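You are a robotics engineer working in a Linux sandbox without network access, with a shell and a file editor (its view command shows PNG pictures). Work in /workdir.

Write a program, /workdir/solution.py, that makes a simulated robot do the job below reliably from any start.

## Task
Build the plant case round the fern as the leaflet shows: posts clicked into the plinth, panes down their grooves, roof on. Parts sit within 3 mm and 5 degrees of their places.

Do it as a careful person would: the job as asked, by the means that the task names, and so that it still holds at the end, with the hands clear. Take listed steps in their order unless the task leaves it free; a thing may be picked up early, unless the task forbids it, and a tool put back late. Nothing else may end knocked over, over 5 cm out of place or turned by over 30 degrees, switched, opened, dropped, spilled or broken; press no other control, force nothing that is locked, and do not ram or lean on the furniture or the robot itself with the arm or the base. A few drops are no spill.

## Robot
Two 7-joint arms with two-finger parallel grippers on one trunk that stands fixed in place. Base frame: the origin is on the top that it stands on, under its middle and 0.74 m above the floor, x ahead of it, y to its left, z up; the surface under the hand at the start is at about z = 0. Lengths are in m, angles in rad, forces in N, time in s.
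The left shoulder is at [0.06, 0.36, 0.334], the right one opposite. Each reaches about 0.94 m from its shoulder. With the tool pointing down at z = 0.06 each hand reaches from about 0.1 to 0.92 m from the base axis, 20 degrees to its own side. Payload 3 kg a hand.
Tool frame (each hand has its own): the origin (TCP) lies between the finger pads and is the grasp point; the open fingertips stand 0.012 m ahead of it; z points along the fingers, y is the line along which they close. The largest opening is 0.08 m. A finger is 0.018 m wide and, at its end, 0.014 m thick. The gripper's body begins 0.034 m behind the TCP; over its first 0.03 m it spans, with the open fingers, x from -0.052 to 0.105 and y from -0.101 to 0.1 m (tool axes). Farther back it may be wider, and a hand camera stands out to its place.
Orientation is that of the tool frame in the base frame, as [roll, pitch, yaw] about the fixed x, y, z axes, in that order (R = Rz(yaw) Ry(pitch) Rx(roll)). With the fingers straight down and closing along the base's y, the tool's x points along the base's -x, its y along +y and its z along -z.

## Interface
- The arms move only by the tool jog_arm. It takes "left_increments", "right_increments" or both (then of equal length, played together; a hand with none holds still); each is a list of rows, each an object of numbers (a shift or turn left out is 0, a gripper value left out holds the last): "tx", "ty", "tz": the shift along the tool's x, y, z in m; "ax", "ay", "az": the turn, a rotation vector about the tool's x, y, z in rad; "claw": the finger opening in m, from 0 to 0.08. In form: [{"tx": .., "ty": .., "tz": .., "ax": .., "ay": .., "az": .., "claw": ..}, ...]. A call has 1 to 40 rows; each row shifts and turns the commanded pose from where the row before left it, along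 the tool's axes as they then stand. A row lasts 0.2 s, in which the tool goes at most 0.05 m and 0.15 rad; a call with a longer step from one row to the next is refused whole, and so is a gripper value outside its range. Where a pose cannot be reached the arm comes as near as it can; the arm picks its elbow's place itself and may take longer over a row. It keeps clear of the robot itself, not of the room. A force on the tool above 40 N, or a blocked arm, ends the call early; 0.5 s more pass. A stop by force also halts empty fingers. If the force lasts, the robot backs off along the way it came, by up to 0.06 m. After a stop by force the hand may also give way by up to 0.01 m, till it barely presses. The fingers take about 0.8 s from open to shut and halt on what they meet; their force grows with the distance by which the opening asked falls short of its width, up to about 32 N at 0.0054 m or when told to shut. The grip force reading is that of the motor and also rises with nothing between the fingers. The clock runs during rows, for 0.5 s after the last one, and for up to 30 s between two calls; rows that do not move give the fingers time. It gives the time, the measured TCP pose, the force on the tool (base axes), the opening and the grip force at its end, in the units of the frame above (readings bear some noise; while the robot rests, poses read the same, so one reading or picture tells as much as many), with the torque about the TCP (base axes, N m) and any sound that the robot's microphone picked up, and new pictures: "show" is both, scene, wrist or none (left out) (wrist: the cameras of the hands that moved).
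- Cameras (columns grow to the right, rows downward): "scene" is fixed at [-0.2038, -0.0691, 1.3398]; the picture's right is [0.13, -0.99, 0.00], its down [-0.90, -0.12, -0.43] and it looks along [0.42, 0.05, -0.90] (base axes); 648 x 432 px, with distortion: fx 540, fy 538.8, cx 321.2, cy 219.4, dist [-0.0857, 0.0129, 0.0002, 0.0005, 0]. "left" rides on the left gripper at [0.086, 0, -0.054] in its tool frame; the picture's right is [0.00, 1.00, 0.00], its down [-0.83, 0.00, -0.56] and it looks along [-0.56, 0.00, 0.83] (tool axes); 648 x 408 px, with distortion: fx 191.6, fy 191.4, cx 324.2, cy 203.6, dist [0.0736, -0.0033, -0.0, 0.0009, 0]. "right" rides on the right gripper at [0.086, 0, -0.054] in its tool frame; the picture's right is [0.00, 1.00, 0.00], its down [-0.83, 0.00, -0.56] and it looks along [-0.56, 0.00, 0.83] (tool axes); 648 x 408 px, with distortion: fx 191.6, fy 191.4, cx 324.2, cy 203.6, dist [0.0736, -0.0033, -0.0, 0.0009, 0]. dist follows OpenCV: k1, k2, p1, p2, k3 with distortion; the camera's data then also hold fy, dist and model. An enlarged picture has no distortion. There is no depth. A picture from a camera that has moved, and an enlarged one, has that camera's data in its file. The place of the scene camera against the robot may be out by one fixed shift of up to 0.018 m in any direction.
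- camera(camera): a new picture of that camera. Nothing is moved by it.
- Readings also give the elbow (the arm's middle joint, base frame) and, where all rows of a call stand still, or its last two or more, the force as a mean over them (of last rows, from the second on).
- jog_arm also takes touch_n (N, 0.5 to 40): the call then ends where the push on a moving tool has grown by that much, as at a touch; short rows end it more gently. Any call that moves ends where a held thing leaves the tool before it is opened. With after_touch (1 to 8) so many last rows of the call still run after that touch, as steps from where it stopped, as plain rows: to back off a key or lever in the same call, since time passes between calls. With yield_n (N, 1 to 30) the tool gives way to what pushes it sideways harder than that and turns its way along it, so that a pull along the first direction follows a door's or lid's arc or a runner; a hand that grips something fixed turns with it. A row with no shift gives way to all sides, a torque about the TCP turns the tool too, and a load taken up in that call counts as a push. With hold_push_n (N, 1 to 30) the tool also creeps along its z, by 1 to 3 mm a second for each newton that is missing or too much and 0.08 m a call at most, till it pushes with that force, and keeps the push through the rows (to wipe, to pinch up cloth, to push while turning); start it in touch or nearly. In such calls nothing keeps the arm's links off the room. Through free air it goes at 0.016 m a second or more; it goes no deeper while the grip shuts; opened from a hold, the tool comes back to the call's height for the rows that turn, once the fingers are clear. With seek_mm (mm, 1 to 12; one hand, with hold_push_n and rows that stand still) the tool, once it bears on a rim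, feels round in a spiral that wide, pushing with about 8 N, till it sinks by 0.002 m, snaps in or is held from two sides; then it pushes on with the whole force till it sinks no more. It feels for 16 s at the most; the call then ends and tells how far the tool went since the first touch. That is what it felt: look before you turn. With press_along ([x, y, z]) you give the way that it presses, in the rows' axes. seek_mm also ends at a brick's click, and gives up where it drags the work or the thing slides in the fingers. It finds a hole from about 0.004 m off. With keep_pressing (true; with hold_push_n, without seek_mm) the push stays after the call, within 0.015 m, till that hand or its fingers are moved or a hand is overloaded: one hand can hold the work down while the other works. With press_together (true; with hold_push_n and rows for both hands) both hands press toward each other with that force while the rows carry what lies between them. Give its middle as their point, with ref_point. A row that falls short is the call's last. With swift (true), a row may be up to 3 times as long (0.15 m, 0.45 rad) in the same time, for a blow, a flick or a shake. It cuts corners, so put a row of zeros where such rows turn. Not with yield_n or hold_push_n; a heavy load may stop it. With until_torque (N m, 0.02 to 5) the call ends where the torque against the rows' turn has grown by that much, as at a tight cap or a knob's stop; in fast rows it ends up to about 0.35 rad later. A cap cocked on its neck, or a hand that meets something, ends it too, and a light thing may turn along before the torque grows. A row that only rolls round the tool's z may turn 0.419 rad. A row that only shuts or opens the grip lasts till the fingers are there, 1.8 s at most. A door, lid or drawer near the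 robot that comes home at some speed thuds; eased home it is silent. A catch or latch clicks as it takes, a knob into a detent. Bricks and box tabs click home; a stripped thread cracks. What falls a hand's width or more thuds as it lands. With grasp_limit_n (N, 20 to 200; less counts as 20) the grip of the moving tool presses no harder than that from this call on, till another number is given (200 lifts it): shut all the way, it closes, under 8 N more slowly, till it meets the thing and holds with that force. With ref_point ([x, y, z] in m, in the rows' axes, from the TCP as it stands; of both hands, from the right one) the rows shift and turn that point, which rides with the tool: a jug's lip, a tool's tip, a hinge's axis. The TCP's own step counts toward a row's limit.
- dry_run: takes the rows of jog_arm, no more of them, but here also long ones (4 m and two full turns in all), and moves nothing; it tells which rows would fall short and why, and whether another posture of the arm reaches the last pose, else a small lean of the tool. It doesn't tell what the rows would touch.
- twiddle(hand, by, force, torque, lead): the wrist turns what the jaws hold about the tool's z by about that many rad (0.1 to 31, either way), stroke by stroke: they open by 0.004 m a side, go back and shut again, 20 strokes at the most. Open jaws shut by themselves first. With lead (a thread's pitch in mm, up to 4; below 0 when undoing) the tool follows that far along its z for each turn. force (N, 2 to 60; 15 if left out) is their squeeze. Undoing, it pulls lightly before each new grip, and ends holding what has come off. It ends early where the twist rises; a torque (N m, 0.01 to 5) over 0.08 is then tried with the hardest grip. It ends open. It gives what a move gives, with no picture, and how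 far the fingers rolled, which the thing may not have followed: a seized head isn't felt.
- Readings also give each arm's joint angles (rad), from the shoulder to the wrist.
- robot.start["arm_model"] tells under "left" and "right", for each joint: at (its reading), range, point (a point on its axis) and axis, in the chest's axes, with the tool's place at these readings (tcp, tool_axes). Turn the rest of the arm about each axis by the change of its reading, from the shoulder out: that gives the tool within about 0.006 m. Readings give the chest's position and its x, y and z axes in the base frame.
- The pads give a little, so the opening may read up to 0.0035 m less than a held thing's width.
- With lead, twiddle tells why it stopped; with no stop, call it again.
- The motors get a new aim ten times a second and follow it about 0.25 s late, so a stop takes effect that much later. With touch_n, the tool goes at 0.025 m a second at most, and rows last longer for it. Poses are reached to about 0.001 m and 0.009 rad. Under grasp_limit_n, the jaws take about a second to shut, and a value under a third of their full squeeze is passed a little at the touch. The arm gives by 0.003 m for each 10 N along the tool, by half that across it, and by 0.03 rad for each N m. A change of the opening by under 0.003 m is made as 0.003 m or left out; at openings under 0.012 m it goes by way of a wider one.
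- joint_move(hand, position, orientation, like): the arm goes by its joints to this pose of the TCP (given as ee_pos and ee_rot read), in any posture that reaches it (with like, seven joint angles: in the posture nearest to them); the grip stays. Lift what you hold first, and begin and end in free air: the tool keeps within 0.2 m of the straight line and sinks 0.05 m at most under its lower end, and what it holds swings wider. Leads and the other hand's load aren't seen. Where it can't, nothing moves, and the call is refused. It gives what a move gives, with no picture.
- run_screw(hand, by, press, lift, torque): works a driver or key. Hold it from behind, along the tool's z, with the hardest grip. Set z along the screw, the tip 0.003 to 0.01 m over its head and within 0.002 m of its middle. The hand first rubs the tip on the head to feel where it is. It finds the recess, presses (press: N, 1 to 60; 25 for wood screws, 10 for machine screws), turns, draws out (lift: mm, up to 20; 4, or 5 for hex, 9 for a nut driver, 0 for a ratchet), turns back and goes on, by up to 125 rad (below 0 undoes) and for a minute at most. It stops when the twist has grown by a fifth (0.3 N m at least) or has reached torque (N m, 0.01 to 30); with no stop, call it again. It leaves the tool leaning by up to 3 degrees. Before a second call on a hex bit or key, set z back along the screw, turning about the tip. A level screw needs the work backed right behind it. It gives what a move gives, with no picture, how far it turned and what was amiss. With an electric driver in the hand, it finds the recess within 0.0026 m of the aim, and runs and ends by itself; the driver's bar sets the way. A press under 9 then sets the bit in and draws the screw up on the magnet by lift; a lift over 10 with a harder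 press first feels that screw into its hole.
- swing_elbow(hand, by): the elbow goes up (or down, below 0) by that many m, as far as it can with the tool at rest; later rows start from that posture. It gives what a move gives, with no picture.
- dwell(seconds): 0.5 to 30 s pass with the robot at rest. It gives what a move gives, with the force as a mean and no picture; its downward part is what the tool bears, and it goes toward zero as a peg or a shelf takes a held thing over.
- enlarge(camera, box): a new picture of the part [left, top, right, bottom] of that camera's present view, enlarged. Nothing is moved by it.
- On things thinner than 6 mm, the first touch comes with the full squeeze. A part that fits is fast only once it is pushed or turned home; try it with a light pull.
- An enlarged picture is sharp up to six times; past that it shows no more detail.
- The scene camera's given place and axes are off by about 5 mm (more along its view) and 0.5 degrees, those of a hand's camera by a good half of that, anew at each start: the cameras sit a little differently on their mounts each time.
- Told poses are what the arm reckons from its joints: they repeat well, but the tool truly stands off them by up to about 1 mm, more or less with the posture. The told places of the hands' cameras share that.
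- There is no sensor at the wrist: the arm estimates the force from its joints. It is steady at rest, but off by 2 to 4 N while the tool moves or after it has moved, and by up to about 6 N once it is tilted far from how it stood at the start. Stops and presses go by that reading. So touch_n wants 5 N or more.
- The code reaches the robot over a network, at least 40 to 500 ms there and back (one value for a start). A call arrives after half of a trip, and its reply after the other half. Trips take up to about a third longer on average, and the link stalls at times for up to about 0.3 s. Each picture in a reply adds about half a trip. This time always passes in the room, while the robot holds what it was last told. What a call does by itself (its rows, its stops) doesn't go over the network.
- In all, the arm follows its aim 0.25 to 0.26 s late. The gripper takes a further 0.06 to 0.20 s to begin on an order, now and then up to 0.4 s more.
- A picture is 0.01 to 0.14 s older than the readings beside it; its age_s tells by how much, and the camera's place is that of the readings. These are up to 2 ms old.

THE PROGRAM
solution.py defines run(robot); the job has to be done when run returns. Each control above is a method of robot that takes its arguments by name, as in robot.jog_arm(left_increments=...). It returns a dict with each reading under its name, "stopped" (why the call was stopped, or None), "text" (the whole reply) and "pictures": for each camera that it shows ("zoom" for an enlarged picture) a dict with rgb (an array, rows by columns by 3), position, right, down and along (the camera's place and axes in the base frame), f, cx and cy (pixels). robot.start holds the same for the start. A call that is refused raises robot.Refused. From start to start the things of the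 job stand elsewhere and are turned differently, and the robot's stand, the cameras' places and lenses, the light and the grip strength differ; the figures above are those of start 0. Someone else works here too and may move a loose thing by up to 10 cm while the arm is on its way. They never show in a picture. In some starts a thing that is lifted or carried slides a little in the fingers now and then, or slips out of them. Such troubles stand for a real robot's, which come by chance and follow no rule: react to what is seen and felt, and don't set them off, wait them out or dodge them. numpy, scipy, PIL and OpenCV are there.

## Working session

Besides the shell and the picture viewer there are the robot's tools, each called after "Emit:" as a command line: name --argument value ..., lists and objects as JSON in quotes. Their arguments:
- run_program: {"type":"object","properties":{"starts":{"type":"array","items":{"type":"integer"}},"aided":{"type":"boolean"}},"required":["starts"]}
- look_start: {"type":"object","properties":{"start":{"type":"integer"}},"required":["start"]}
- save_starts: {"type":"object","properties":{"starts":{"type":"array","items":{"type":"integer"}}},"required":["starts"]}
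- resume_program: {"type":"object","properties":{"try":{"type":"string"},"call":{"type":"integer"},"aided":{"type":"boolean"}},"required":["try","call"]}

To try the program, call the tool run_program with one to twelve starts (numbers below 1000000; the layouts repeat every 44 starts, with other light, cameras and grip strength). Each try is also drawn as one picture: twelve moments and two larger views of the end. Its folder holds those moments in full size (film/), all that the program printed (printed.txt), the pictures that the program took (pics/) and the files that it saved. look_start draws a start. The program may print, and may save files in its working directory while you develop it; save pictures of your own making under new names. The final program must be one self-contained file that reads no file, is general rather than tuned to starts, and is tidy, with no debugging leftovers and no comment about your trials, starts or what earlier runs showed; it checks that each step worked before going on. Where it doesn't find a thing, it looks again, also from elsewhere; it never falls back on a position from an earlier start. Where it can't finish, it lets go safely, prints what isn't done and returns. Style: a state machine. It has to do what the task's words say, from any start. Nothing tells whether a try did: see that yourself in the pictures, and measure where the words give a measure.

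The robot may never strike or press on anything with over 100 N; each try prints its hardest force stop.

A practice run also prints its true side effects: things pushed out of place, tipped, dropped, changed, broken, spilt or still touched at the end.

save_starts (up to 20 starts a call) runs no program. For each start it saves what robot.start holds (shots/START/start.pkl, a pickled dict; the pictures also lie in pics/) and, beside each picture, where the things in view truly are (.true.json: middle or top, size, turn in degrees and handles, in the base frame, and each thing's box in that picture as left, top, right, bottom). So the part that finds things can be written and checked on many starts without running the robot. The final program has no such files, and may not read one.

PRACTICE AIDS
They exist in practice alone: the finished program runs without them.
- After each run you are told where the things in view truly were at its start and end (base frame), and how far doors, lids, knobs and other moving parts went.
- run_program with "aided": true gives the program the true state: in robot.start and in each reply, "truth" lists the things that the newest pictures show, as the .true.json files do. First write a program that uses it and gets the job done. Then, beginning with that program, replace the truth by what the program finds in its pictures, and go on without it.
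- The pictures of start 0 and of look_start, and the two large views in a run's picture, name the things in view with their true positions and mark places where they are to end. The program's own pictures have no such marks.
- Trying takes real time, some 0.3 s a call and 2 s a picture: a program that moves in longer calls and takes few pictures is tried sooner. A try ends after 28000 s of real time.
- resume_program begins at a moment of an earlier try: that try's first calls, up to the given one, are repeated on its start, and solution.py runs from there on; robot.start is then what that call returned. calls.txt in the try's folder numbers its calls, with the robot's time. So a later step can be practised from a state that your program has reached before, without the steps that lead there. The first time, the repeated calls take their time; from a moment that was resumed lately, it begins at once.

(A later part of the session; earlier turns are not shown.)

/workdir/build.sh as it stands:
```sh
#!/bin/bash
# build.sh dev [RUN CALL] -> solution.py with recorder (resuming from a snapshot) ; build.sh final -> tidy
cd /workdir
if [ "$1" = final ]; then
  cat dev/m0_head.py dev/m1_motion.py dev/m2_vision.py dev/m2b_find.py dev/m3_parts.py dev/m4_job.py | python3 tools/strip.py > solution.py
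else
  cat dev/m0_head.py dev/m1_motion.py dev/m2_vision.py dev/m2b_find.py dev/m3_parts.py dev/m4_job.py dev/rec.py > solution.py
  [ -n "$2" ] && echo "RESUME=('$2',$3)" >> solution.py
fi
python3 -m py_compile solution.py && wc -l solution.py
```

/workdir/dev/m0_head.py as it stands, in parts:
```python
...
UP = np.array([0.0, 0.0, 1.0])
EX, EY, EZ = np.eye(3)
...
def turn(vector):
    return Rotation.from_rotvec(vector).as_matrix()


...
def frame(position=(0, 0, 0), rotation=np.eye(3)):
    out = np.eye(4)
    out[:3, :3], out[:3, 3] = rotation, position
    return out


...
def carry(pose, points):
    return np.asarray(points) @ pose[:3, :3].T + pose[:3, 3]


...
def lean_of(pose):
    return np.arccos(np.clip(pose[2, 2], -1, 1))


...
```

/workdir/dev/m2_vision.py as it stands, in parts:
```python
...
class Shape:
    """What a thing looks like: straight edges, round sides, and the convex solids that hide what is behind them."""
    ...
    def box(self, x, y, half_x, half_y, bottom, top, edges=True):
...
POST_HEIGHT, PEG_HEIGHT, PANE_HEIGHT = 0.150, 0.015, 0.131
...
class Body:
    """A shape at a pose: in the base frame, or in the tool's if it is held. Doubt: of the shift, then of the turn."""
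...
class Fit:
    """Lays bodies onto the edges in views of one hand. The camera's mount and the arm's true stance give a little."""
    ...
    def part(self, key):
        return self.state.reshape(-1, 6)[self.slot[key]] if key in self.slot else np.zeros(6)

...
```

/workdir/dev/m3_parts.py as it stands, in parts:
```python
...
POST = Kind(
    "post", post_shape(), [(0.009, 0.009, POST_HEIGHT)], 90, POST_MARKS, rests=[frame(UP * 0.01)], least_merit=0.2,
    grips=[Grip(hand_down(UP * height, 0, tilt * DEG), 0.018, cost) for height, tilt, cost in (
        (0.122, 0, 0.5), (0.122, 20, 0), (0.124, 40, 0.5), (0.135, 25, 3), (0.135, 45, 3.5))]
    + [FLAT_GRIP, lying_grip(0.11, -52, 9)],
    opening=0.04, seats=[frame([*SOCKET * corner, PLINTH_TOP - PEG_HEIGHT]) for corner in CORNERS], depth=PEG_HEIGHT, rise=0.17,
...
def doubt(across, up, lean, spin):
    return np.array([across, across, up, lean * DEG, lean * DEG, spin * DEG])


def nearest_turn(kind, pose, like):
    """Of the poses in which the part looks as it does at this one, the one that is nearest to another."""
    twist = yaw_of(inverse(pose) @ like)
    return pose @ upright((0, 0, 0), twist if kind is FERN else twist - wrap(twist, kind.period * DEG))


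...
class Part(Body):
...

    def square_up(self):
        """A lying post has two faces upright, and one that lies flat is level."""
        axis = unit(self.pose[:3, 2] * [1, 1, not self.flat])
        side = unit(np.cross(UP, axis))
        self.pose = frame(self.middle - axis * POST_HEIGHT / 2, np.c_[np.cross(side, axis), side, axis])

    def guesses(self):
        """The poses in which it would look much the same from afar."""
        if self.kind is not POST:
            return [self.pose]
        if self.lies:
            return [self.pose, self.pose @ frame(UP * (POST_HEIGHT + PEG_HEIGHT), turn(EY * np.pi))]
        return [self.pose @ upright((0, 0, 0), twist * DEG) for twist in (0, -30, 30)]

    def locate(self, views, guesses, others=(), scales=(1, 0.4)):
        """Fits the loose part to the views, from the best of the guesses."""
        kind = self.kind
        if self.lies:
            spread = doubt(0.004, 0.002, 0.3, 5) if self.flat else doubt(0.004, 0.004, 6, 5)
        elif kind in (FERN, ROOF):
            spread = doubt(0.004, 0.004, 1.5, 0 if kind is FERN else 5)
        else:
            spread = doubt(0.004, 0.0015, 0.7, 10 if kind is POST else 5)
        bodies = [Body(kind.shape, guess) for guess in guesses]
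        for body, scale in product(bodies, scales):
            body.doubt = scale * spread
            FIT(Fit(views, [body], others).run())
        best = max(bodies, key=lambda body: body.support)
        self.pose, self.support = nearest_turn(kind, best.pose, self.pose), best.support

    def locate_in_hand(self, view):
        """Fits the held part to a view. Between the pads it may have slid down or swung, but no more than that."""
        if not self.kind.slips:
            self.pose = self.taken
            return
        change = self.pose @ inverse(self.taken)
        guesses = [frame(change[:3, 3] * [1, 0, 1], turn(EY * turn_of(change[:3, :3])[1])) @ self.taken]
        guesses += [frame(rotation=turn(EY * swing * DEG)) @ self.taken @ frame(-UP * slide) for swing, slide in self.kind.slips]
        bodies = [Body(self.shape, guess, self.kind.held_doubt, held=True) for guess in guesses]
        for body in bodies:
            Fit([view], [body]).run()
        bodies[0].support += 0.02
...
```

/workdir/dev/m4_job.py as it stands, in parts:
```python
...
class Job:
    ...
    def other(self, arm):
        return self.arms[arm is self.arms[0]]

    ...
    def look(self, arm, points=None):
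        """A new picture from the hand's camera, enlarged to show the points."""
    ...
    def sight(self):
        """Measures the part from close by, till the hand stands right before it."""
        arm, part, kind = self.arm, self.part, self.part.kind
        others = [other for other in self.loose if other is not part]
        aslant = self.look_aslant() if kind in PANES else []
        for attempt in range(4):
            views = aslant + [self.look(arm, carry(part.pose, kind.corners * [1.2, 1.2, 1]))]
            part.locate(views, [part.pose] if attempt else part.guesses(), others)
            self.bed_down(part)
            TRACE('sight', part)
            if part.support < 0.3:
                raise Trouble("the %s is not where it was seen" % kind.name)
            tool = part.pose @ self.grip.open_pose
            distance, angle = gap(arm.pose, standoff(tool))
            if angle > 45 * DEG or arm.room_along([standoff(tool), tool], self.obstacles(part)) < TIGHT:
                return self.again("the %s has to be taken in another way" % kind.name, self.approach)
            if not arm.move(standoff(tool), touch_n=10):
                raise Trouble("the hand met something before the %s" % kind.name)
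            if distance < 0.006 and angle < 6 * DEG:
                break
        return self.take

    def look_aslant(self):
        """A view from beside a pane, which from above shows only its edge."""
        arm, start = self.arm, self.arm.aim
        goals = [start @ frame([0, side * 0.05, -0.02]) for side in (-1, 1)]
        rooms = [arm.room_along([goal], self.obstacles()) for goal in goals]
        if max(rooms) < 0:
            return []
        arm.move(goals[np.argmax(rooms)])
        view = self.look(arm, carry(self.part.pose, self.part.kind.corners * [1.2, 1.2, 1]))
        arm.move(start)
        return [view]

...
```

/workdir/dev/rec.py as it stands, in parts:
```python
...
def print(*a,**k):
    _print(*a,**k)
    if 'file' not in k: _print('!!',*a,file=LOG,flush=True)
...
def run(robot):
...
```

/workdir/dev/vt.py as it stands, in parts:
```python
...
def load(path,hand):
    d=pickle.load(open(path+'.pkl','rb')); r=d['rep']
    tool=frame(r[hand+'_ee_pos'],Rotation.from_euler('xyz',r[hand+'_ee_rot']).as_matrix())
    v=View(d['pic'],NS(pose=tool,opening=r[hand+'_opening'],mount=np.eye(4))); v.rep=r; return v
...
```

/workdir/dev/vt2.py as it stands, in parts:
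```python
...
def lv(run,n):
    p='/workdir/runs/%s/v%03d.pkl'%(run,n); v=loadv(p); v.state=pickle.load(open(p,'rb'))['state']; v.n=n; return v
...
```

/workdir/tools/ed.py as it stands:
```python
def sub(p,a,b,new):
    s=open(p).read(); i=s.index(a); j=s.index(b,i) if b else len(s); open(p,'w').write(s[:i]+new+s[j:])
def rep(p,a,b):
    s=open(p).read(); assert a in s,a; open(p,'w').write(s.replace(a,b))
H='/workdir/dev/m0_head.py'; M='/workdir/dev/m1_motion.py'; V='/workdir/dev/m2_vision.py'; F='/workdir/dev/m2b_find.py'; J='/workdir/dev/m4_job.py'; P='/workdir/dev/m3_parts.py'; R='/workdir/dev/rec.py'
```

```bash
cd /workdir && cat dev/m2_vision.py
```

```text
# ---------------------------------------------------------------- shapes

class Shape:
    """What a thing looks like: straight edges, round sides, and the convex solids that hide what is behind them."""

    def __init__(self):
        self.edges, self.rounds, self.solids = np.zeros((0, 2, 3)), [], []

    def line(self, points):
        points = np.array(points, float)
        self.edges = np.vstack([self.edges, np.stack([points[:-1], points[1:]], 1)])

    def square(self, x, y, half_x, half_y, z):
        self.line([(x + a * half_x, y + b * half_y, z) for a, b in CORNERS + CORNERS[:1]])

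    def circle(self, radius, z):
        angle = np.linspace(0, 2 * np.pi, 37)
        self.line(np.c_[radius * np.cos(angle), radius * np.sin(angle), np.full(37, z)])

    def box(self, x, y, half_x, half_y, bottom, top, edges=True):
        self.solids.append((np.vstack([np.eye(3), -np.eye(3)]),
                            np.array([x + half_x, y + half_y, top, half_x - x, half_y - y, -bottom])))
        if edges:
            self.square(x, y, half_x, half_y, bottom)
            self.square(x, y, half_x, half_y, top)
            for a, b in CORNERS:
                self.line([(x + a * half_x, y + b * half_y, z) for z in (bottom, top)])

    def drum(self, bottom, low_radius, top, high_radius, edges=True):
        angle = np.arange(16) * np.pi / 8
        slope = (high_radius - low_radius) / (top - bottom)
        self.solids.append((np.vstack([np.c_[np.cos(angle), np.sin(angle), np.full(16, -slope)], EZ, -EZ]),
                            np.r_[np.full(16, 0.98 * low_radius - slope * bottom), top, -bottom]))
        if edges:
            self.circle(low_radius, bottom)
            self.circle(high_radius, top)
            self.rod(EZ * bottom, EZ * top, low_radius, high_radius)

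    def rod(self, a, b, radius_a, radius_b):
        self.rounds.append((np.array(a), np.array(b), radius_a, radius_b))

    def add(self, other, pose, edges=True):
        """Takes in another shape at a pose; without its edges it only hides."""
        for normals, offsets in other.solids:
            normals = normals @ pose[:3, :3].T
            self.solids.append((normals, offsets + normals @ pose[:3, 3]))
        if edges:
            self.edges = np.vstack([self.edges, carry(pose, other.edges)])

    def outline(self, eye):
        """All edges, with the outlines that the round sides have from there."""
        edges = [self.edges]
        for a, b, radius_a, radius_b in self.rounds:
            axis = unit(b - a)
            height = (eye - a) @ axis
            out = eye - a - height * axis
            cosine = (radius_a + (radius_b - radius_a) * height / np.linalg.norm(b - a)) / np.linalg.norm(out)
            for side in (-1, 1) if abs(cosine) < 0.95 else ():
                radial = cosine * unit(out) + side * np.sqrt(1 - cosine ** 2) * np.cross(axis, unit(out))
                edges.append([[a + radius_a * radial, b + radius_b * radial]])
        return np.vstack(edges)

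    def hides(self, eye, points):
        hidden = np.zeros(len(points), bool)
        for normals, offsets in self.solids:
            room, rate = offsets - 0.0003 - points @ normals.T, (eye - points) @ normals.T + 1e-12
            cut = room / rate
            hidden |= np.where(rate < 0, cut, 0).max(1) < np.where(rate > 0, cut, 1).min(1)
        return hidden


CORNERS = [(1, 1), (-1, 1), (-1, -1), (1, -1)]
PLINTH_HALF, PLINTH_TOP, RING_TOP = (0.0966, 0.0766), 0.022, 0.0296
SOCKET = np.array([0.08, 0.06])
POST_HEIGHT, PEG_HEIGHT, PANE_HEIGHT = 0.150, 0.015, 0.131
ROOF_HALF = (0.0937, 0.0737)


def plinth_shape():
    shape = Shape()
    shape.box(0, 0, *PLINTH_HALF, 0, PLINTH_TOP - 0.0002)
    for corner in CORNERS:
        shape.square(*SOCKET * corner, 0.0062, 0.0062, PLINTH_TOP)
    for radius in (0.0254, 0.0292):
        shape.circle(radius, RING_TOP)
    return shape


def fern_shape():
    shape = Shape()
    shape.drum(0, 0.0238, 0.0367, 0.0261, edges=False)
    shape.circle(0.0238, 0)
    shape.rod(EZ * 0, EZ * 0.0367, 0.0238, 0.0261)
    shape.drum(0.0367, 0.0274, 0.0502, 0.0275)
    shape.circle(0.0244, 0.0502)
    shape.drum(0.058, 0.018, 0.098, 0.018, edges=False)
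    return shape


def post_shape():
    """Four bars round a core, on a peg; their bevels make them look a little short and thin."""
    shape = Shape()
    shape.box(0, 0, 0.0055, 0.0055, 0, PEG_HEIGHT)
    shape.box(0, 0, 0.0045, 0.0045, PEG_HEIGHT, 0.149, edges=False)
    for a, b in CORNERS:
        shape.box(0.00585 * a, 0.00585 * b, 0.00295, 0.00295, 0.0153, 0.149)
    for quarter in range(4):
        shape.line(carry(upright((0, 0, 0.149), quarter * 90 * DEG), [(0.0045, -0.0025, 0), (0.0045, 0.0025, 0)]))
    return shape


def pane_shape(half):
    shape = Shape()
    shape.box(0, 0, half - 0.0073, 0.0039, 0.1175, 0.1301)
    for side in (-1, 1):
        shape.box(side * (half - 0.0041), 0, 0.0038, 0.0017, 0, 0.1304)
    return shape


def roof_shape():
    shape = Shape()
    shape.box(0, 0, *ROOF_HALF, 0, 0.011)
    for a, b in CORNERS:
        shape.rod((0.0857 * a, 0.0657 * b, 0.0121), (0.028 * a, 0, 0.0485), 0.002, 0.002)
    for side in (-1, 1):
        shape.line([(x, 0.0039 * side, 0.049) for x in (-0.026, 0.026)])
    shape.drum(0.056, 0.011, 0.076, 0.011, edges=False)
    return shape


def gripper_shape(opening):
    shape = Shape()
    shape.box(0, 0, 0.023, 0.11, -0.15, -0.031, edges=False)
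    for side in (-1, 1):
        shape.box(0, side * (opening / 2 + 0.007), 0.0115, 0.0085, -0.04, 0.0135, edges=False)
        shape.box(0, side * (opening / 2 + 0.014), 0.013, 0.012, -0.04, -0.006, edges=False)
        shape.box(0, side * (opening / 2 + 0.017), 0.013, 0.015, -0.04, -0.018, edges=False)
    return shape


class Body:
    """A shape at a pose: in the base frame, or in the tool's if it is held. Doubt: of the shift, then of the turn."""

    def __init__(self, shape, pose, doubt=None, held=False):
        self.shape, self.pose, self.doubt, self.held = shape, pose, doubt, held
        self.support = self.seen = 0.0


# ---------------------------------------------------------------- pictures

def nudge(change, pivot=np.zeros(3)):
    """The small motion (shift, turn) about a pivot, as a pose."""
    rotation = turn(change[3:])
    return frame(change[:3] + pivot - rotation @ pivot, rotation)


def motion_rates(levers):
    """How points at these levers move with a small shift and turn: (points, 3, 6)."""
    return np.concatenate([np.tile(np.eye(3), (len(levers), 1, 1)),
                           np.cross(np.eye(3), levers[:, None]).transpose(0, 2, 1)], 2)


def pick_pixels(image, pixels):
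    pixels = np.asarray(pixels, np.float32)
    return cv2.remap(image, pixels[..., 0], pixels[..., 1], cv2.INTER_LINEAR)


class View:
    """A picture of a hand's camera, with the tool's pose and opening at that time."""

    def __init__(self, picture, arm):
        self.rgb, self.arm = picture["rgb"].astype(np.float32), arm
        self.tool, self.gripper = arm.pose, gripper_shape(arm.opening)
        axes = np.array([picture["right"], picture["down"], picture["along"]]).T
        self.told = frame(picture["position"], turn(turn_of(axes)))
        self.focal = np.array([picture["f"], picture.get("fy") or picture["f"]])
        self.centre = np.array([picture["cx"], picture["cy"]]) - 0.5
        self.lens = np.zeros(5) if picture.get("dist") is None else np.array(picture["dist"])
        self.size = np.array(self.rgb.shape[1::-1])
        smooth = cv2.GaussianBlur(self.rgb, (0, 0), 0.9)
        slope = cv2.Scharr(smooth, -1, 1, 0) / 32 + 1j * cv2.Scharr(smooth, -1, 0, 1) / 32
        double = (slope ** 2).mean(2)
        self.grain = 0.8 + 2.5 * np.sqrt(np.median(np.abs(double)))
        self.contrast = np.dstack([double.real, double.imag]).astype(np.float32)
        self.edginess = self.contrast / (np.abs(double) + (1.5 * self.grain) ** 2)[..., None].astype(np.float32)

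    @property
    def camera(self):
        return self.told @ self.arm.mount

    def pixels(self, points):
        """Where points, given in the camera's frame, show in the picture."""
        x, y = np.moveaxis(points[..., :2] / np.maximum(points[..., 2:], 1e-3), -1, 0)
        k1, k2, p1, p2, k3 = self.lens
        square = np.minimum(x * x + y * y, 6)
        gain = 1 + square * (k1 + square * (k2 + square * k3))
        return np.stack([x * gain + 2 * p1 * x * y + p2 * (square + 2 * x * x),
                         y * gain + 2 * p2 * x * y + p1 * (square + 2 * y * y)], -1) * self.focal + self.centre

    def covers(self, pixels, margin=4):
        return ((pixels > margin) & (pixels < self.size - 1 - margin)).all(-1)


# ---------------------------------------------------------------- fitting shapes to pictures

MOUNT_UNKNOWN = np.array([0.003] * 3 + [0.006] * 3)
MOUNT_KNOWN = np.array([0.0002] * 3 + [0.001] * 3)
STANCE_DOUBT = np.array([0.0005] * 3 + [0.001] * 3)


class Trace:
    """The visible edge points of one body in one view, and how they move with the unknowns of a fit."""

    def __init__(self, fit, view, body):
        self.view, self.body = view, body
        camera, pose = fit.camera(view), fit.placed(view, body)
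        local = inverse(camera) @ pose
        edges = body.shape.outline(inverse(local)[:3, 3])
        ends = carry(local, edges)
        length = np.linalg.norm(np.diff(view.pixels(ends), axis=1)[:, 0], axis=1)
        counts = np.clip(length / 5, 1, 150).astype(int)
        edge = np.repeat(np.arange(len(edges)), counts)
        share = (np.arange(len(edge)) - np.repeat(np.cumsum(counts) - counts, counts) + 0.5) / counts[edge]
        points = ends[edge, 0] + share[:, None] * (ends[edge, 1] - ends[edge, 0])
        keep = view.covers(view.pixels(points)) & (points[:, 2] > 0.02)
        for shape, place in [(view.gripper, view.tool)] + [(b.shape, fit.placed(view, b)) for b in fit.bodies + fit.others]:
            back = inverse(place) @ camera
            keep[keep] = ~shape.hides(back[:3, 3], carry(back, points[keep]))
        points, edge = points[keep], edge[keep]
        self.pixels = view.pixels(points)
        lens = np.stack([view.pixels(points + 1e-5 * axis) - self.pixels for axis in np.eye(3)], 2) / 1e-5
        along = (lens @ unit(ends[edge, 1] - ends[edge, 0])[..., None])[..., 0]
        self.normals = unit(along[:, ::-1] * [1, -1] + 1e-9)
        self.double = np.c_[self.normals[:, 0] ** 2 - self.normals[:, 1] ** 2, 2 * self.normals.prod(1)]
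        self.scale = np.linalg.norm((self.normals[:, None] @ lens)[:, 0], axis=1)
        self.sigma = np.hypot(0.4, 0.00022 * self.scale)
        shown = np.bincount(edge, minlength=len(edges))[edge]
        self.weight = np.minimum(length / counts, 5)[edge] / 30 / np.sqrt(np.maximum(1, shown / 6))
        self.rates = np.zeros((len(points), 2, fit.state.size))
        self.rates[..., :6] = -lens @ motion_rates(points)
        parent = view.tool if body.held else np.eye(4)
        moved = [(fit.slot[body], parent, fit.pivot(body))]
        for slot, axes, pivot in moved + ([] if body.held else [(fit.slot[view], parent, view.tool[:3, 3])]):
            to_camera = inverse(camera) @ axes
            levers = carry(inverse(to_camera), points) - pivot
            self.rates[..., 6 * slot:6 * slot + 6] = lens @ to_camera[:3, :3] @ motion_rates(levers)

    def scores(self, changes, blur):
        """How well the edges lie on the picture's after each of the changes."""
        some = slice(None, None, 1 + len(self.pixels) // 250)
        image = cv2.GaussianBlur(self.view.edginess, (0, 0), float(np.clip(blur * np.median(self.scale), 0.5, 12)))
        pixels = self.pixels[some] + np.moveaxis(self.rates[some] @ changes.T, 2, 0)
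        return (pick_pixels(image, pixels) * self.double[some]).sum(2) @ self.weight[some] * some.step

    def match(self, change, reach):
        """For each point: the way along its normal to the nearest edge in the picture, and how sure that is."""
        steps = np.linspace(-1, 1, 25)[None] * (reach * self.sigma[:, None] + 0.8)
        start = self.pixels + self.rates @ change
        spots = start[:, None] + steps[..., None] * self.normals[:, None]
        power = (pick_pixels(self.view.contrast, spots) * self.double[:, None]).sum(2)
        strength = np.sqrt(np.maximum(power, 0))
        before, middle, after = strength[:, :-2], strength[:, 1:-1], strength[:, 2:]
        sure = middle ** 2 / (middle ** 2 + (1.5 * self.view.grain) ** 2) * ((middle > before) & (middle >= after))
        best = np.argmax(sure * np.sqrt(middle) * np.exp(-2.5 * np.linspace(-1, 1, 25)[1:-1] ** 2), 1)
        rows = np.arange(len(best))
        a, b, c = before[rows, best], middle[rows, best], after[rows, best]
        fine = np.clip(0.5 * (a - c) / np.minimum(a - 2 * b + c, -1e-6), -0.5, 0.5) * (steps[:, 1] - steps[:, 0])
        return steps[rows, best + 1] + fine + ((start - self.pixels) * self.normals).sum(1), sure[rows, best]


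class Fit:
    """Lays bodies onto the edges in views of one hand. The camera's mount and the arm's true stance give a little."""

    def __init__(self, views, bodies, others=(), mount_doubt=MOUNT_KNOWN):
        self.views, self.bodies, self.others = views, list(bodies), list(others)
        self.slot, doubts = {}, [mount_doubt]
        for k, view in enumerate(views):
            if k == 0 or gap(view.tool, views[k - 1].tool)[0] > 0.03:
                doubts.append(STANCE_DOUBT)
            self.slot[view] = len(doubts) - 1
        for body in self.bodies:
            self.slot[body] = len(doubts)
            doubts.append(np.maximum(body.doubt, 1e-6))
        self.doubt = np.concatenate(doubts)
        self.state = np.zeros(len(self.doubt))
        self.random = np.random.default_rng(0)

    def part(self, key):
        return self.state.reshape(-1, 6)[self.slot[key]] if key in self.slot else np.zeros(6)

    @property
    def mount_change(self):
        return nudge(self.state[:6])

    def camera(self, view):
        return view.camera @ self.mount_change

    def pivot(self, body):
        middle = np.zeros(3) if body.held else carry(body.pose, body.shape.edges.mean((0, 1)))
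        return middle + self.part(body)[:3]

    def own(self, body):
        return nudge(self.part(body), self.pivot(body) - self.part(body)[:3]) @ body.pose

    def placed(self, view, body):
        """The body's pose in the base frame, as the arm reckons it in this view."""
        return (view.tool if body.held else nudge(self.part(view), view.tool[:3, 3])) @ self.own(body)

    def traces(self):
        traces = [Trace(self, view, body) for view in self.views for body in self.bodies]
        return [trace for trace in traces if len(trace.pixels) > 3]

    def search(self, traces):
        """The change of the unknowns, within their doubts, that lays these traces best onto edges."""
        spread = np.median(np.concatenate([np.linalg.norm(t.rates * self.doubt, axis=(1, 2)) / t.scale for t in traces]))
        best = np.zeros((1, len(self.doubt)))
        for width, keep in ((1.2, 24), (0.3, 8), (0.1, 1)):
            draws = self.random.normal(size=(2400 // len(best), len(best), len(self.doubt))) * width
            draws[0] = 0
            draws = (best + draws).reshape(-1, len(self.doubt))
            score = sum(trace.scores(draws * self.doubt, spread * width / 7) for trace in traces)
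            best = draws[np.argsort(-score * np.exp(-0.002 * (draws ** 2).sum(1)))[:keep]]
        return best[0] * self.doubt

    def solve(self, traces, matches, change):
        """Robust least squares for the change of the unknowns."""
        rates = np.vstack([(t.normals[:, None] @ t.rates)[:, 0] / t.sigma[:, None] for t in traces]) * self.doubt
        wanted = np.concatenate([way / t.sigma for t, (way, _) in zip(traces, matches)])
        weight = np.concatenate([t.weight * sure for t, (_, sure) in zip(traces, matches)])
        miss = np.zeros(len(wanted)) if change is None else wanted
        for _ in range(6):
            weighted = rates.T * (weight / (1 + miss ** 2 / 2))
            normal = weighted @ rates + np.eye(len(self.doubt))
            step = np.linalg.solve(normal, weighted @ wanted - self.state / self.doubt)
            miss = wanted - rates @ step
        self.state += step * self.doubt

    def run(self):
        """Moves the bodies to where the last view shows them, and notes how much of their edges was found."""
        traces = self.traces()
        if traces:
            groups = {}
            for trace in traces:
                groups.setdefault((trace.body, self.slot[trace.view]), []).append(trace)
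            changes = {key: self.search(group) for key, group in groups.items()}
            self.solve(traces, [t.match(changes[t.body, self.slot[t.view]], 4) for t in traces], None)
        still = np.zeros(len(self.state))
        for reach in (5, 3.5, 3):
            traces = self.traces()
            if traces:
                self.solve(traces, [trace.match(still, reach) for trace in traces], still)
        traces = self.traces()
        poses = [self.own(body) if body.held else self.placed(self.views[-1], body) for body in self.bodies]
        for body, pose in zip(self.bodies, poses):
            found = body.seen = 0.0
            for trace in traces:
                if trace.body is body:
                    way, sure = trace.match(still, 3)
                    found += trace.weight @ (sure * np.exp(-(way / trace.sigma) ** 2 / 4))
                    body.seen += trace.weight.sum()
            body.pose, body.support = pose, found / max(body.seen, 1.0)
        self.last = traces
        return self
```

```bash
cd /workdir && cat dev/m2b_find.py; cat dev/vt2.py; cat tools/ov.py; python3 tools/ov.py 026_start0 132 138 153 159
```

```text
# ---------------------------------------------------------------- finding things by their colours

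GREEN, CLAY, LEAF, BRASS, WARM, DARK, PAPER, WEIGHT = range(8)
CELL = 0.003
CARVE = 0.1             # green counts by its harmonic mean, so one view that misses it carves it away
BENCH = np.array([[-0.26, -0.72], [0.78, 0.75]])


def ramp(value, low, high):
    return np.clip((value - low) / (high - low), 0, 1)


def colour_layers(view):
    """How much each pixel looks like each material, times what the pixel counts for."""
    level = np.log(cv2.GaussianBlur(view.rgb, (0, 0), 0.7) + 10)
    level -= np.median(level[::4, ::4].reshape(-1, 3), 0)
    red, blue, light = level[..., 0] - level[..., 1], level[..., 2] - level[..., 1], level[..., 1]
    grid = np.mgrid[2:view.size[0]:4, 2:view.size[1]:4].T
    rays = cv2.undistortPoints(((grid - view.centre) / view.focal).reshape(-1, 1, 2), np.eye(3), view.lens)[:, 0]
    camera = inverse(view.tool) @ view.camera
    free = ~view.gripper.hides(camera[:3, 3], carry(camera, np.c_[rays, np.ones(len(rays))]))
    weight = cv2.resize(cv2.erode(free.reshape(grid.shape[:2]).astype(np.float32), None), tuple(view.size))
    layers = [ramp(-red - 0.65 * blue - 0.14 * np.minimum(light, 0), 0.07, 0.17) * ramp(blue, -0.45, -0.3),
              ramp(red, 0.22, 0.34) * ramp(blue, -0.6, -0.4),
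              ramp(-red, 0.1, 0.25) * ramp(-blue, 0.2, 0.35),
              ramp(-blue, 0.3, 0.55) * ramp(red, -0.05, 0.05),
              ramp(red - blue, -0.08, 0.25),
              ramp(-light, 0.3, 1.0),
              ramp(light - cv2.GaussianBlur(light, (0, 0), 25), 0.0, 0.2) * ramp(red - blue, 0.25, 0.15),
              np.ones_like(red)]
    layers = np.dstack(layers).astype(np.float32)
    layers[..., GREEN] = 1 / (layers[..., GREEN] + CARVE)
    return layers * weight[..., None]


def full_score(marks):
    return 255 * np.maximum(marks[:, 4], 0).sum()


class Survey:
    """Several wide views, projected onto level sheets above the bench, on which things are sought by their marks."""

    def __init__(self, views):
        self.views, self.layers, self.sheets = views, [colour_layers(view) for view in views], {}
        self.grid = np.moveaxis(np.mgrid[BENCH[0, 0]:BENCH[1, 0]:CELL, BENCH[0, 1]:BENCH[1, 1]:CELL], 0, 2)

    def sheet(self, level):
        if level not in self.sheets:
            points = np.dstack([self.grid, np.full(self.grid.shape[:2], level * 0.005)]).astype(np.float32)
            total = 0
            for view, layers in zip(self.views, self.layers):
                local = carry(inverse(view.camera).astype(np.float32), points)
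                pixels = view.pixels(local)
                nearness = (0.3 / np.linalg.norm(local, axis=2, keepdims=True)) ** 2
                total = total + np.dstack([pick_pixels(half, pixels) for half in np.dsplit(layers, 2)]) * nearness
            sheet = np.moveaxis(total / (total[..., WEIGHT:] + 0.03), 2, 0).astype(np.float32, order="C")
            sheet[GREEN] = 1 / (sheet[GREEN] + (1 - sheet[WEIGHT]) * 2) - CARVE
            self.sheets[level] = np.round(np.clip(sheet[:WEIGHT], 0, 1) * 255).astype(np.uint8)
        return self.sheets[level]

    def nearest_views(self, point):
        views = [view for view in self.views if view.covers(view.pixels(carry(inverse(view.camera), point)), 20)]
        return sorted(views, key=lambda view: np.linalg.norm(view.camera[:3, 3] - point))[:3]

    def score(self, marks, pose):
        """How well the marks show at one pose."""
        total = 0.0
        for point, (material, weight) in zip(carry(pose, marks[:, :3]), marks[:, 3:]):
            i, j = np.clip(np.round((point[:2] - BENCH[0]) / CELL).astype(int), 0, np.array(self.grid.shape[:2]) - 1)
            total += weight * self.sheet(round(point[2] / 0.005))[int(material)][i, j]
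        return total / full_score(marks)

    def find(self, marks, rests, count=1, taken=()):
        """The best (score, pose) pairs for marks (x, y, z, material, weight) among the rests, anywhere on the bench."""
        border = 45
        rows, columns = np.array(self.grid.shape[:2]) - 2 * border
        best, which = np.full((rows, columns), -np.inf, np.float32), np.zeros((rows, columns), int)
        for k, rest in enumerate(rests):
            score = np.zeros((rows, columns), np.float32)
            for (x, y, z), (material, weight) in zip(carry(rest, marks[:, :3]), marks[:, 3:]):
                i, j = border + round(x / CELL), border + round(y / CELL)
                sheet = self.sheet(round(z / 0.005))[int(material)]
                score += np.multiply(sheet[i:i + rows, j:j + columns], weight, dtype=np.float32)
            which[score > best] = k
            best = np.maximum(best, score)
        places = np.dstack([self.grid[border:-border, border:-border], np.zeros((rows, columns))])
        if len(taken):
            best[block_distance(places + 0.001 * UP, taken) <= 0] = -np.inf
        found = []
        for _ in range(count if rests else 0):
            at = np.unravel_index(np.argmax(best), best.shape)
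            found.append((best[at] / full_score(marks), shifted(rests[which[at]], places[at])))
            best[np.linalg.norm(places - places[at], axis=2) < 0.03] = -np.inf
        return found


def spots(material, weight, points):
    """Marks at these points that share one weight."""
    return np.array([(*point, material, weight / len(points)) for point in points])


def round_about(radius, z, count=8, x=0.0, y=0.0):
    return [(x + radius * np.cos(a), y + radius * np.sin(a), z) for a in np.arange(count) * 2 * np.pi / count]


def turned(rest, period, step):
    return [upright((0, 0, 0), yaw * DEG) @ rest for yaw in np.arange(0, period, step)]


PLINTH_MARKS = np.vstack([
    spots(WARM, 1, round_about(0.0273, 0.029, 12)),
    spots(WARM, -1, round_about(0.04, PLINTH_TOP) + [(0.06 * a, 0.045 * b, PLINTH_TOP) for a, b in CORNERS]),
    spots(DARK, 1, [(*SOCKET * corner, PLINTH_TOP) for corner in CORNERS]),
    spots(DARK, -1, [(*(SOCKET - back) * corner, PLINTH_TOP) for corner in CORNERS for back in 0.016 * np.eye(2)])])
FERN_MARKS = np.vstack([
    spots(CLAY, 2, [point for z in (0.008, 0.022, 0.036) for point in round_about(0.016, z, 6)]),
    spots(CLAY, -1.5, round_about(0.04, 0.025) + [(0, 0, -0.02), (0, 0, 0.075)]),
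    spots(LEAF, 1, [(0, 0, z) for z in (0.07, 0.08, 0.09)])])
POST_MARKS = np.vstack([
    spots(GREEN, 1, [(0, 0, z) for z in (0.03, 0.06, 0.09, 0.12)]),
    spots(GREEN, 1, round_about(0.006, 0.148, 4)),
    spots(GREEN, -1.5, round_about(0.021, 0.148) + round_about(0.021, 0.1, 4) + [(0, 0, 0.175)])])
ROOF_MARKS = np.vstack([
    spots(GREEN, 2, [(x, 0.067 * b, 0.011) for x in np.linspace(-0.085, 0.085, 5) for b in (-1, 1)]
          + [(0.087 * a, y, 0.011) for y in (-0.035, 0, 0.035) for a in (-1, 1)]),
    spots(GREEN, -2, [(x, y * b, 0.011) for x in (-0.05, 0, 0.05) for y in (0.045, 0.084) for b in (-1, 1)]
          + [(x * a, y, 0.011) for y in (-0.03, 0.03) for x in (0.062, 0.104) for a in (-1, 1)]),
    spots(BRASS, 1, round_about(0.004, 0.066, 4))])
LEAFLET_HALF, LEAFLET_SLOPE, LEAFLET_TOP = 0.21, 0.51, 0.265
LEAFLET_MARKS = np.vstack([
    spots(PAPER, 1, [(0.004, y, 0.008) for y in np.linspace(-0.13, 0.13, 9)]),
    spots(PAPER, -1, [(-0.012, y, 0.0) for y in np.linspace(-0.13, 0.13, 9)])])


def pane_marks(half):
    rail = np.linspace(-half + 0.01, half - 0.01, 7)
    return np.vstack([
        spots(GREEN, 1, [(x, 0, 0.127) for x in rail]),
        spots(GREEN, 1, [(side * (half - 0.005), 0, z) for side in (-1, 1) for z in (0.04, 0.07, 0.1)]),
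        spots(GREEN, -0.7, [(x, y, 0.131) for x in rail[1::2] for y in (-0.013, 0.013)]),
        spots(GREEN, -0.7, [(side * (half + 0.008), 0, z) for side in (-1, 1) for z in (0.1, 0.127)]),
        spots(GREEN, -0.3, [(x, 0, 0.07) for x in rail[2:5]])])
exec(open('/workdir/dev/vt.py').read())
for m in ('m3_parts',): exec(open('/workdir/dev/%s.py'%m).read())
KIND={k.name:k for k in KINDS}
def lv(run,n):
    p='/workdir/runs/%s/v%03d.pkl'%(run,n); v=loadv(p); v.state=pickle.load(open(p,'rb'))['state']; v.n=n; return v
def lvs(run,label=None):
    out=[]
    for p in sorted(glob.glob('/workdir/runs/%s/v*.pkl'%run)):
        d=pickle.load(open(p,'rb'))
        if label is None or d['label'] in label: out.append(lv(run,int(p[-7:-4])))
    return out
def logged(run,n,scale=1):
    v=lv(run,n); im=cv2.resize(v.rgb[:,:,::-1].astype(np.uint8),None,fx=scale,fy=scale,interpolation=cv2.INTER_CUBIC)
    for k in range(n,n+3):
        try: F=pickle.load(open('/workdir/runs/%s/f%03d.pkl'%(run,k),'rb'))
        except FileNotFoundError: continue
        hit=False
        for m,px,g in F:
            if m==n:
                hit=True
                for p,s in zip(px,g):
                    q=np.round((p+.5)*scale-.5).astype(int); im[q[1],q[0]]=im[q[1],q[0]+1]=(0,255,255) if s>.4 else (255,0,255)
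        if hit: break
    cv2.putText(im,'%s %d %s'%(run,n,v.label),(4,14),0,.45,(255,255,0)); return im
#!/usr/bin/env python3
# ov.py RUN n n ... (or RUN:n) -> view/m1.png with logged fit overlay
exec(open('/workdir/dev/vt2.py').read())
run=None; ims=[]
for a in sys.argv[1:]:
    if '_' in a: run=a
    else: ims.append(logged(run,int(a)))
show(ims,2)
```

View /workdir/view/m1.png

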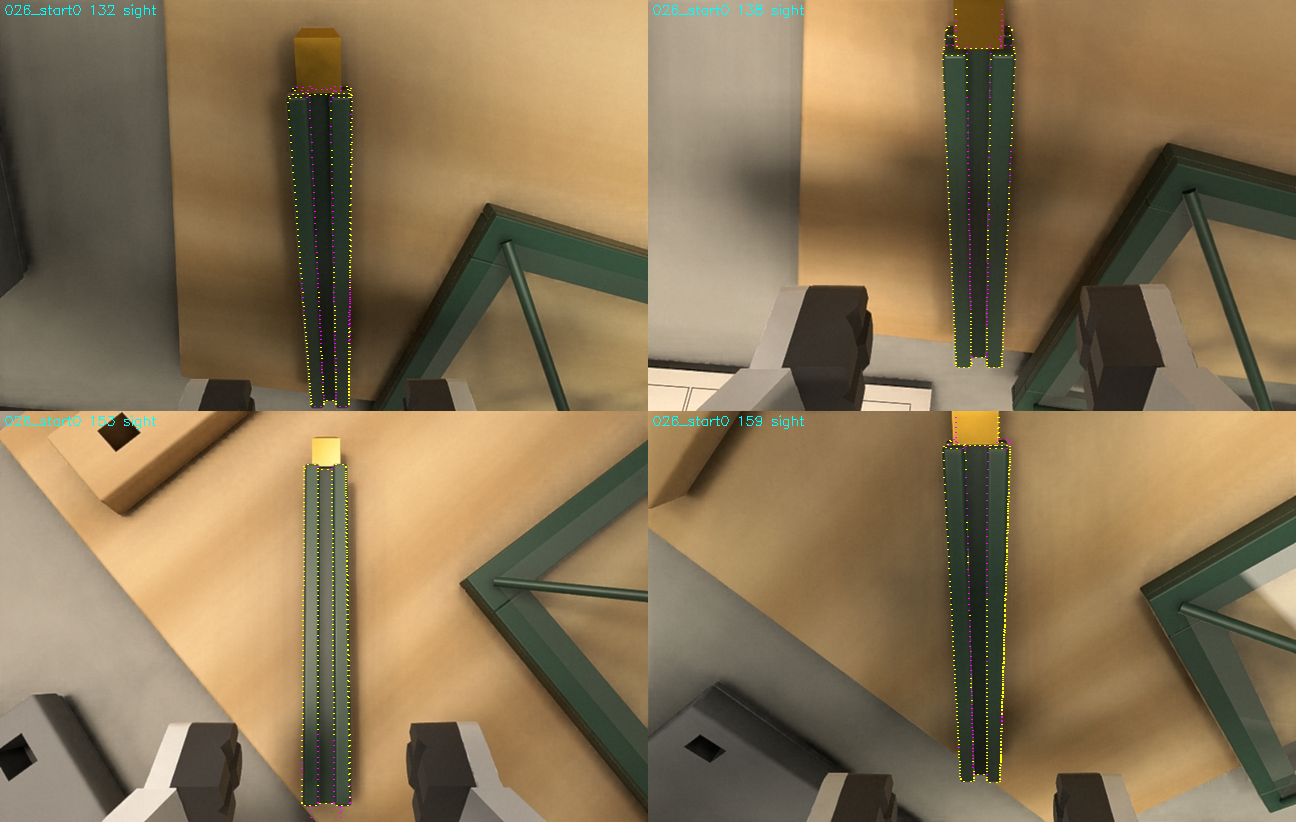

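```bash
cd /workdir && python3 - <<'E'
exec(open('tools/ed.py').read())
rep(V,'''def post_shape():
    """Four bars round a core, on a peg; their bevels make them look a little short and thin."""
    shape = Shape()
    shape.box(0, 0, 0.0055, 0.0055, 0, PEG_HEIGHT)
''','''def peg_shape():
    shape = Shape()
    shape.box(0, 0, 0.0055, 0.0055, 0, PEG_HEIGHT)
    return shape


def post_shape():
    """Four bars round a core, on a peg; their bevels make them look a little short and thin."""
    shape = peg_shape()
''')
rep(P,'''        if self.kind is not POST:
            return [self.pose]
        if self.lies:
            return [self.pose, self.pose @ frame(UP * (POST_HEIGHT + PEG_HEIGHT), turn(EY * np.pi))]
''','''        if self.kind is not POST or self.lies:
            return [self.pose]
''')
rep(P,'''        self.pose, self.support = nearest_turn(kind, best.pose, self.pose), best.support
''','''        self.pose, self.support = nearest_turn(kind, best.pose, self.pose), best.support
        if kind is POST and self.lies:
            ends = [self.pose, self.pose @ frame(UP * (POST_HEIGHT + PEG_HEIGHT), turn(EY * np.pi))]
            self.pose = max(ends, key=lambda pose: self.peg_evidence(views, pose))

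    def peg_evidence(self, views, pose):
        """Only its peg tells one end of a post from the other."""
        peg = Body(peg_shape(), pose, doubt(0.0003, 0.0003, 0.3, 0.3))
        peg.shape.edges = peg.shape.edges[peg.shape.edges[..., 2].min(1) < 0.001]
        Fit(views, [peg], [Body(self.shape, pose)]).run()
        TRACE('peg', peg.seen, peg.support)
        return peg.seen * (peg.support - 0.25)
''')
rep(J,"views = aslant + [self.look(arm, carry(part.pose, kind.corners * [1.2, 1.2, 1]))]","views = aslant + [self.look(arm, part.surroundings)]")
rep(J,"view = self.look(arm, carry(self.part.pose, self.part.kind.corners * [1.2, 1.2, 1]))","view = self.look(arm, self.part.surroundings)")
rep(P,'''    def square_up(self):''','''    @property
    def surroundings(self):
        return carry(self.pose, self.kind.corners * [1.2, 1.2, 1 + 0.3 * self.lies] - UP * 0.015 * self.lies)

    def square_up(self):''')
E
cat dev/vt.py | head -40
cat > dev/t_peg.py <<'E'
exec(open('/workdir/dev/vt2.py').read())
import sys
OUT=[]
def TRACE(*a):
    if a[0]=='peg': OUT.append(a[1:])
for p in sorted(glob.glob('/workdir/runs/'+sys.argv[1]+'/v*.pkl')):
    d=pickle.load(open(p,'rb')); s=d['state']
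    if d['label']=='sight' and s['part'] and s['part'][0]=='post' and lean_of(s['part'][1])>.5:
        v=lv(p.split('/')[-2],int(p[-7:-4])); part=Part(POST,s['part'][1]); part.square_up(); OUT.clear(); part.locate([v],part.guesses())
        T=min([t for t in d['rep']['truth'] if t['name']=='corner post'],key=lambda t:np.linalg.norm(t['centre']-part.middle))
        print(p[14:],'sup %.2f'%part.support,np.round(OUT,2).tolist(),np.round((part.middle-T['centre'])*1000,1))
E
python3 dev/t_peg.py '02[56]_start[02]'
```

```text
import pickle,time,sys,json
from types import SimpleNamespace as NS
for m in ('m0_head','m1_motion','m2_vision','m2b_find'): exec(open('/workdir/dev/%s.py'%m).read())
np.set_printoptions(precision=2,suppress=True,linewidth=170)
def load(path,hand):
    d=pickle.load(open(path+'.pkl','rb')); r=d['rep']
    tool=frame(r[hand+'_ee_pos'],Rotation.from_euler('xyz',r[hand+'_ee_rot']).as_matrix())
    v=View(d['pic'],NS(pose=tool,opening=r[hand+'_opening'],mount=np.eye(4))); v.rep=r; return v
def overlay(fit,view,scale=1):
    im=cv2.resize(view.rgb[:,:,::-1].astype(np.uint8),None,fx=scale,fy=scale,interpolation=cv2.INTER_CUBIC)
    for t in fit.last:
        if t.view is view:
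            way,sure=t.match(np.zeros(len(fit.state)),3); g=sure*np.exp(-(way/t.sigma)**2/4)
            for p,s in zip(t.pixels,g):
                q=np.round((p+.5)*scale-.5).astype(int); im[q[1],q[0]]=im[q[1],q[0]+1]=(0,255,255) if s>.4 else (255,0,255)
    return im
def show(ims,cols=2,out='/workdir/view/m1.png'):
    h=max(i.shape[0] for i in ims); w=max(i.shape[1] for i in ims); rows=(len(ims)+cols-1)//cols
    M=np.zeros((rows*h,cols*w,3),np.uint8)
    for k,i in enumerate(ims): M[k//cols*h:k//cols*h+i.shape[0],k%cols*w:k%cols*w+i.shape[1]]=i
    cv2.imwrite(out,M)
def pp(p): return '%s rot %s'%(p[:3,3]*1000,Rotation.from_matrix(p[:3,:3]).as_euler('xyz',degrees=True))
STAND=lambda s,a: np.array([s,s,0,0,0,a])
import glob
def loadv(path):
    d=pickle.load(open(path,'rb')); r=d['rep']; hand=d['hand']; p=d['pic']; p['rgb']=cv2.imdecode(p['rgb'],1)[:,:,::-1]
    tool=frame(r[hand+'_ee_pos'],Rotation.from_euler('xyz',r[hand+'_ee_rot']).as_matrix())
    v=View(p,NS(pose=tool,opening=r[hand+'_opening'],mount=d.get('mount',np.eye(4)))); v.rep=r; v.hand=hand; v.label=d['label']; v.path=path; return v
def loadrun(run): return [loadv(p) for p in sorted(glob.glob('/workdir/runs/%s/v*.pkl'%run))]
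def things(views):
    th={}
    for v in views:
        for t in v.rep.get('truth',[]): th.setdefault(t['name'],{})[tuple(np.round(t['centre'],2))]=t
    return {k:list(x.values()) for k,x in th.items()}
def tpose(t,z=None): return upright([*t['centre'][:2],t['foot_top_z'][0] if z is None else z],t['yaw']*DEG)
def tune(params,objective,step=0.0004,sweeps=2,names=None):
    for s in range(sweeps):
        for k in (names or params):
            c=params[k]; r=[]
            for d in (-step,0,step):Traceback (most recent call last):
  File "/workdir/dev/t_peg.py", line 9, in <module>
    v=lv(p.split('/')[-2],int(p[-7:-4])); part=Part(POST,s['part'][1]); part.square_up(); OUT.clear(); part.locate([v],part.guesses())
                                                                                                       ~~~~~~~~~~~^^^^^^^^^^^^^^^^^^^^
  File "<string>", line 221, in locate
NameError: name 'FIT' is not defined. Did you mean: 'Fit'?
```

```bash
cd /workdir && sed -i 's/^OUT=\[\]/OUT=[]; FIT=lambda f:f/' dev/t_peg.py && python3 dev/t_peg.py '02[56]_start[02]'
```

```text
025_start0/v120.pkl sup 0.55 [[7.12, 0.4], [0.0, 0.0]] [ 1.2  0.4 -1.5]
025_start0/v122.pkl sup 0.54 [[7.35, 0.39], [2.0, 0.01]] [ 0.1  0.6 -0.5]
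025_start0/v137.pkl sup 0.61 [[6.51, 0.78], [2.0, 0.11]] [-0.5  2.8 -3.5]
025_start0/v151.pkl sup 0.58 [[3.17, 0.58], [1.5, 0.01]] [-0.4  0.5  2.3]
025_start2/v145.pkl sup 0.41 [[6.54, 0.48], [0.0, 0.0]] [ 0.  -1.1  1.4]
025_start2/v177.pkl sup 0.64 [[6.62, 0.53], [2.0, 0.02]] [-2.  -1.   1.1]
025_start2/v208.pkl sup 0.45 [[3.84, 0.48], [2.83, 0.01]] [-0.6  3.1 -0.7]
025_start2/v283.pkl sup 0.53 [[3.0, 0.43], [1.99, 0.12]] [ 0.2 -0.   0.6]
025_start2/v285.pkl sup 0.52 [[3.0, 0.53], [0.0, 0.0]] [-0.7 -1.  -0.6]
025_start2/v392.pkl sup 0.54 [[2.5, 0.01], [3.14, 0.58]] [-1.4 -0.4 -0.7]
025_start2/v395.pkl sup 0.62 [[5.25, 0.6], [0.0, 0.0]] [-1.8 -0.2  4.1]
026_start0/v132.pkl sup 0.56 [[6.67, 0.43], [0.0, 0.0]] [1.3 0.3 0.2]
026_start0/v138.pkl sup 0.45 [[2.5, 0.04], [2.31, 0.39]] [-0.2  0.6 -0.3]
026_start0/v141.pkl sup 0.55 [[5.25, 0.29], [1.5, 0.03]] [-0.3  0.6  0.5]
026_start0/v153.pkl sup 0.72 [[3.17, 0.57], [1.0, 0.18]] [-1.6  0.7  2.4]
026_start0/v159.pkl sup 0.60 [[2.33, 0.01], [2.33, 0.58]] [ 0.6  0.4 -0.4]
026_start0/v162.pkl sup 0.71 [[3.5, 0.56], [1.33, 0.12]] [ 1.5 -1.5 -1.6]
026_start0/v168.pkl sup 0.51 [[2.5, 0.0], [1.0, 0.29]] [-1.   0.5 -0.4]
```

```bash
cd /workdir && sed -i 's/peg.seen \* (peg.support - 0.25)/peg.seen * (peg.support - 0.2)/' dev/m3_parts.py && ./build.sh dev 025_start0 114 && echo "FIRST='survey'; UNTIL=3; MOST_TROUBLES=6" >> solution.py
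```

```text
1902 solution.py
```

Emit:
resume_program --try "025_start0" --call 114 --aided true

```text
start 0: the program ran to its end; ended at 378 s after 75 calls; force stops 0; side effects: none; picture: runs/027_start0/film.png
truly, at the start (base frame, m): slate plinth middle [0.354, -0.064, 0.015], turned -98.0 degrees; potted button fern middle [0.302, -0.24, 0.06], turned -35.0 degrees; long pane middle [0.489, -0.375, 0.075], turned -90.0 degrees; short pane middle [0.324, -0.375, 0.075], turned -90.0 degrees; short pane middle [0.379, -0.375, 0.075], turned -90.0 degrees; long pane middle [0.434, -0.375, 0.075], turned -90.0 degrees; hipped roof middle [0.471, 0.279, 0.047], turned -99.0 degrees; corner post middle [0.247, 0.35, 0.087], turned -93.0 degrees; corner post middle [0.243, 0.28, 0.087], turned -93.0 degrees; corner post middle [0.239, 0.21, 0.087], turned -93.0 degrees; corner post middle [0.235, 0.14, 0.087], turned -93.0 degrees; case leaflet middle [0.64, -0.07, 0.133], turned -90.0 degrees; potted snake plant middle [0.652, 0.485, 0.289], turned 90.0 degrees; right case parts board middle [0.37, -0.375, 0.019], turned -90.0 degrees; left case parts board middle [0.346, 0.239, 0.014], turned -93.0 degrees; yellow cloth middle [0.447, 0.548, 0.025], its own corners [[0.515, 0.613, 0.001], [0.461, 0.528, 0.001], [0.366, 0.416, 0.001], [0.409, 0.641, 0.004]], 25% lying open
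truly, at the end (base frame, m): slate plinth middle [0.354, -0.064, 0.015], turned -99.0 degrees; potted button fern middle [0.354, -0.063, 0.073], turned -119.0 degrees; long pane middle [0.489, -0.375, 0.075], turned -90.0 degrees; short pane middle [0.327, -0.375, 0.075], turned -90.0 degrees; short pane middle [0.379, -0.375, 0.075], turned -90.0 degrees; long pane middle [0.434, -0.375, 0.075], turned -90.0 degrees; hipped roof middle [0.471, 0.28, 0.047], turned -99.0 degrees; corner post middle [0.247, 0.35, 0.087], turned -93.0 degrees; corner post middle [0.243, 0.28, 0.087], turned -93.0 degrees; corner post middle [0.425, 0.006, 0.082], turned 82.0 degrees; corner post middle [0.401, -0.153, 0.082], turned 171.0 degrees; case leaflet middle [0.64, -0.07, 0.133], turned -90.0 degrees; left case parts board middle [0.346, 0.239, 0.014], turned -93.0 degrees; right case parts board middle [0.37, -0.375, 0.019], turned -90.0 degrees
enough
t 377.0 calls 187 cpu 25 MB 375
```

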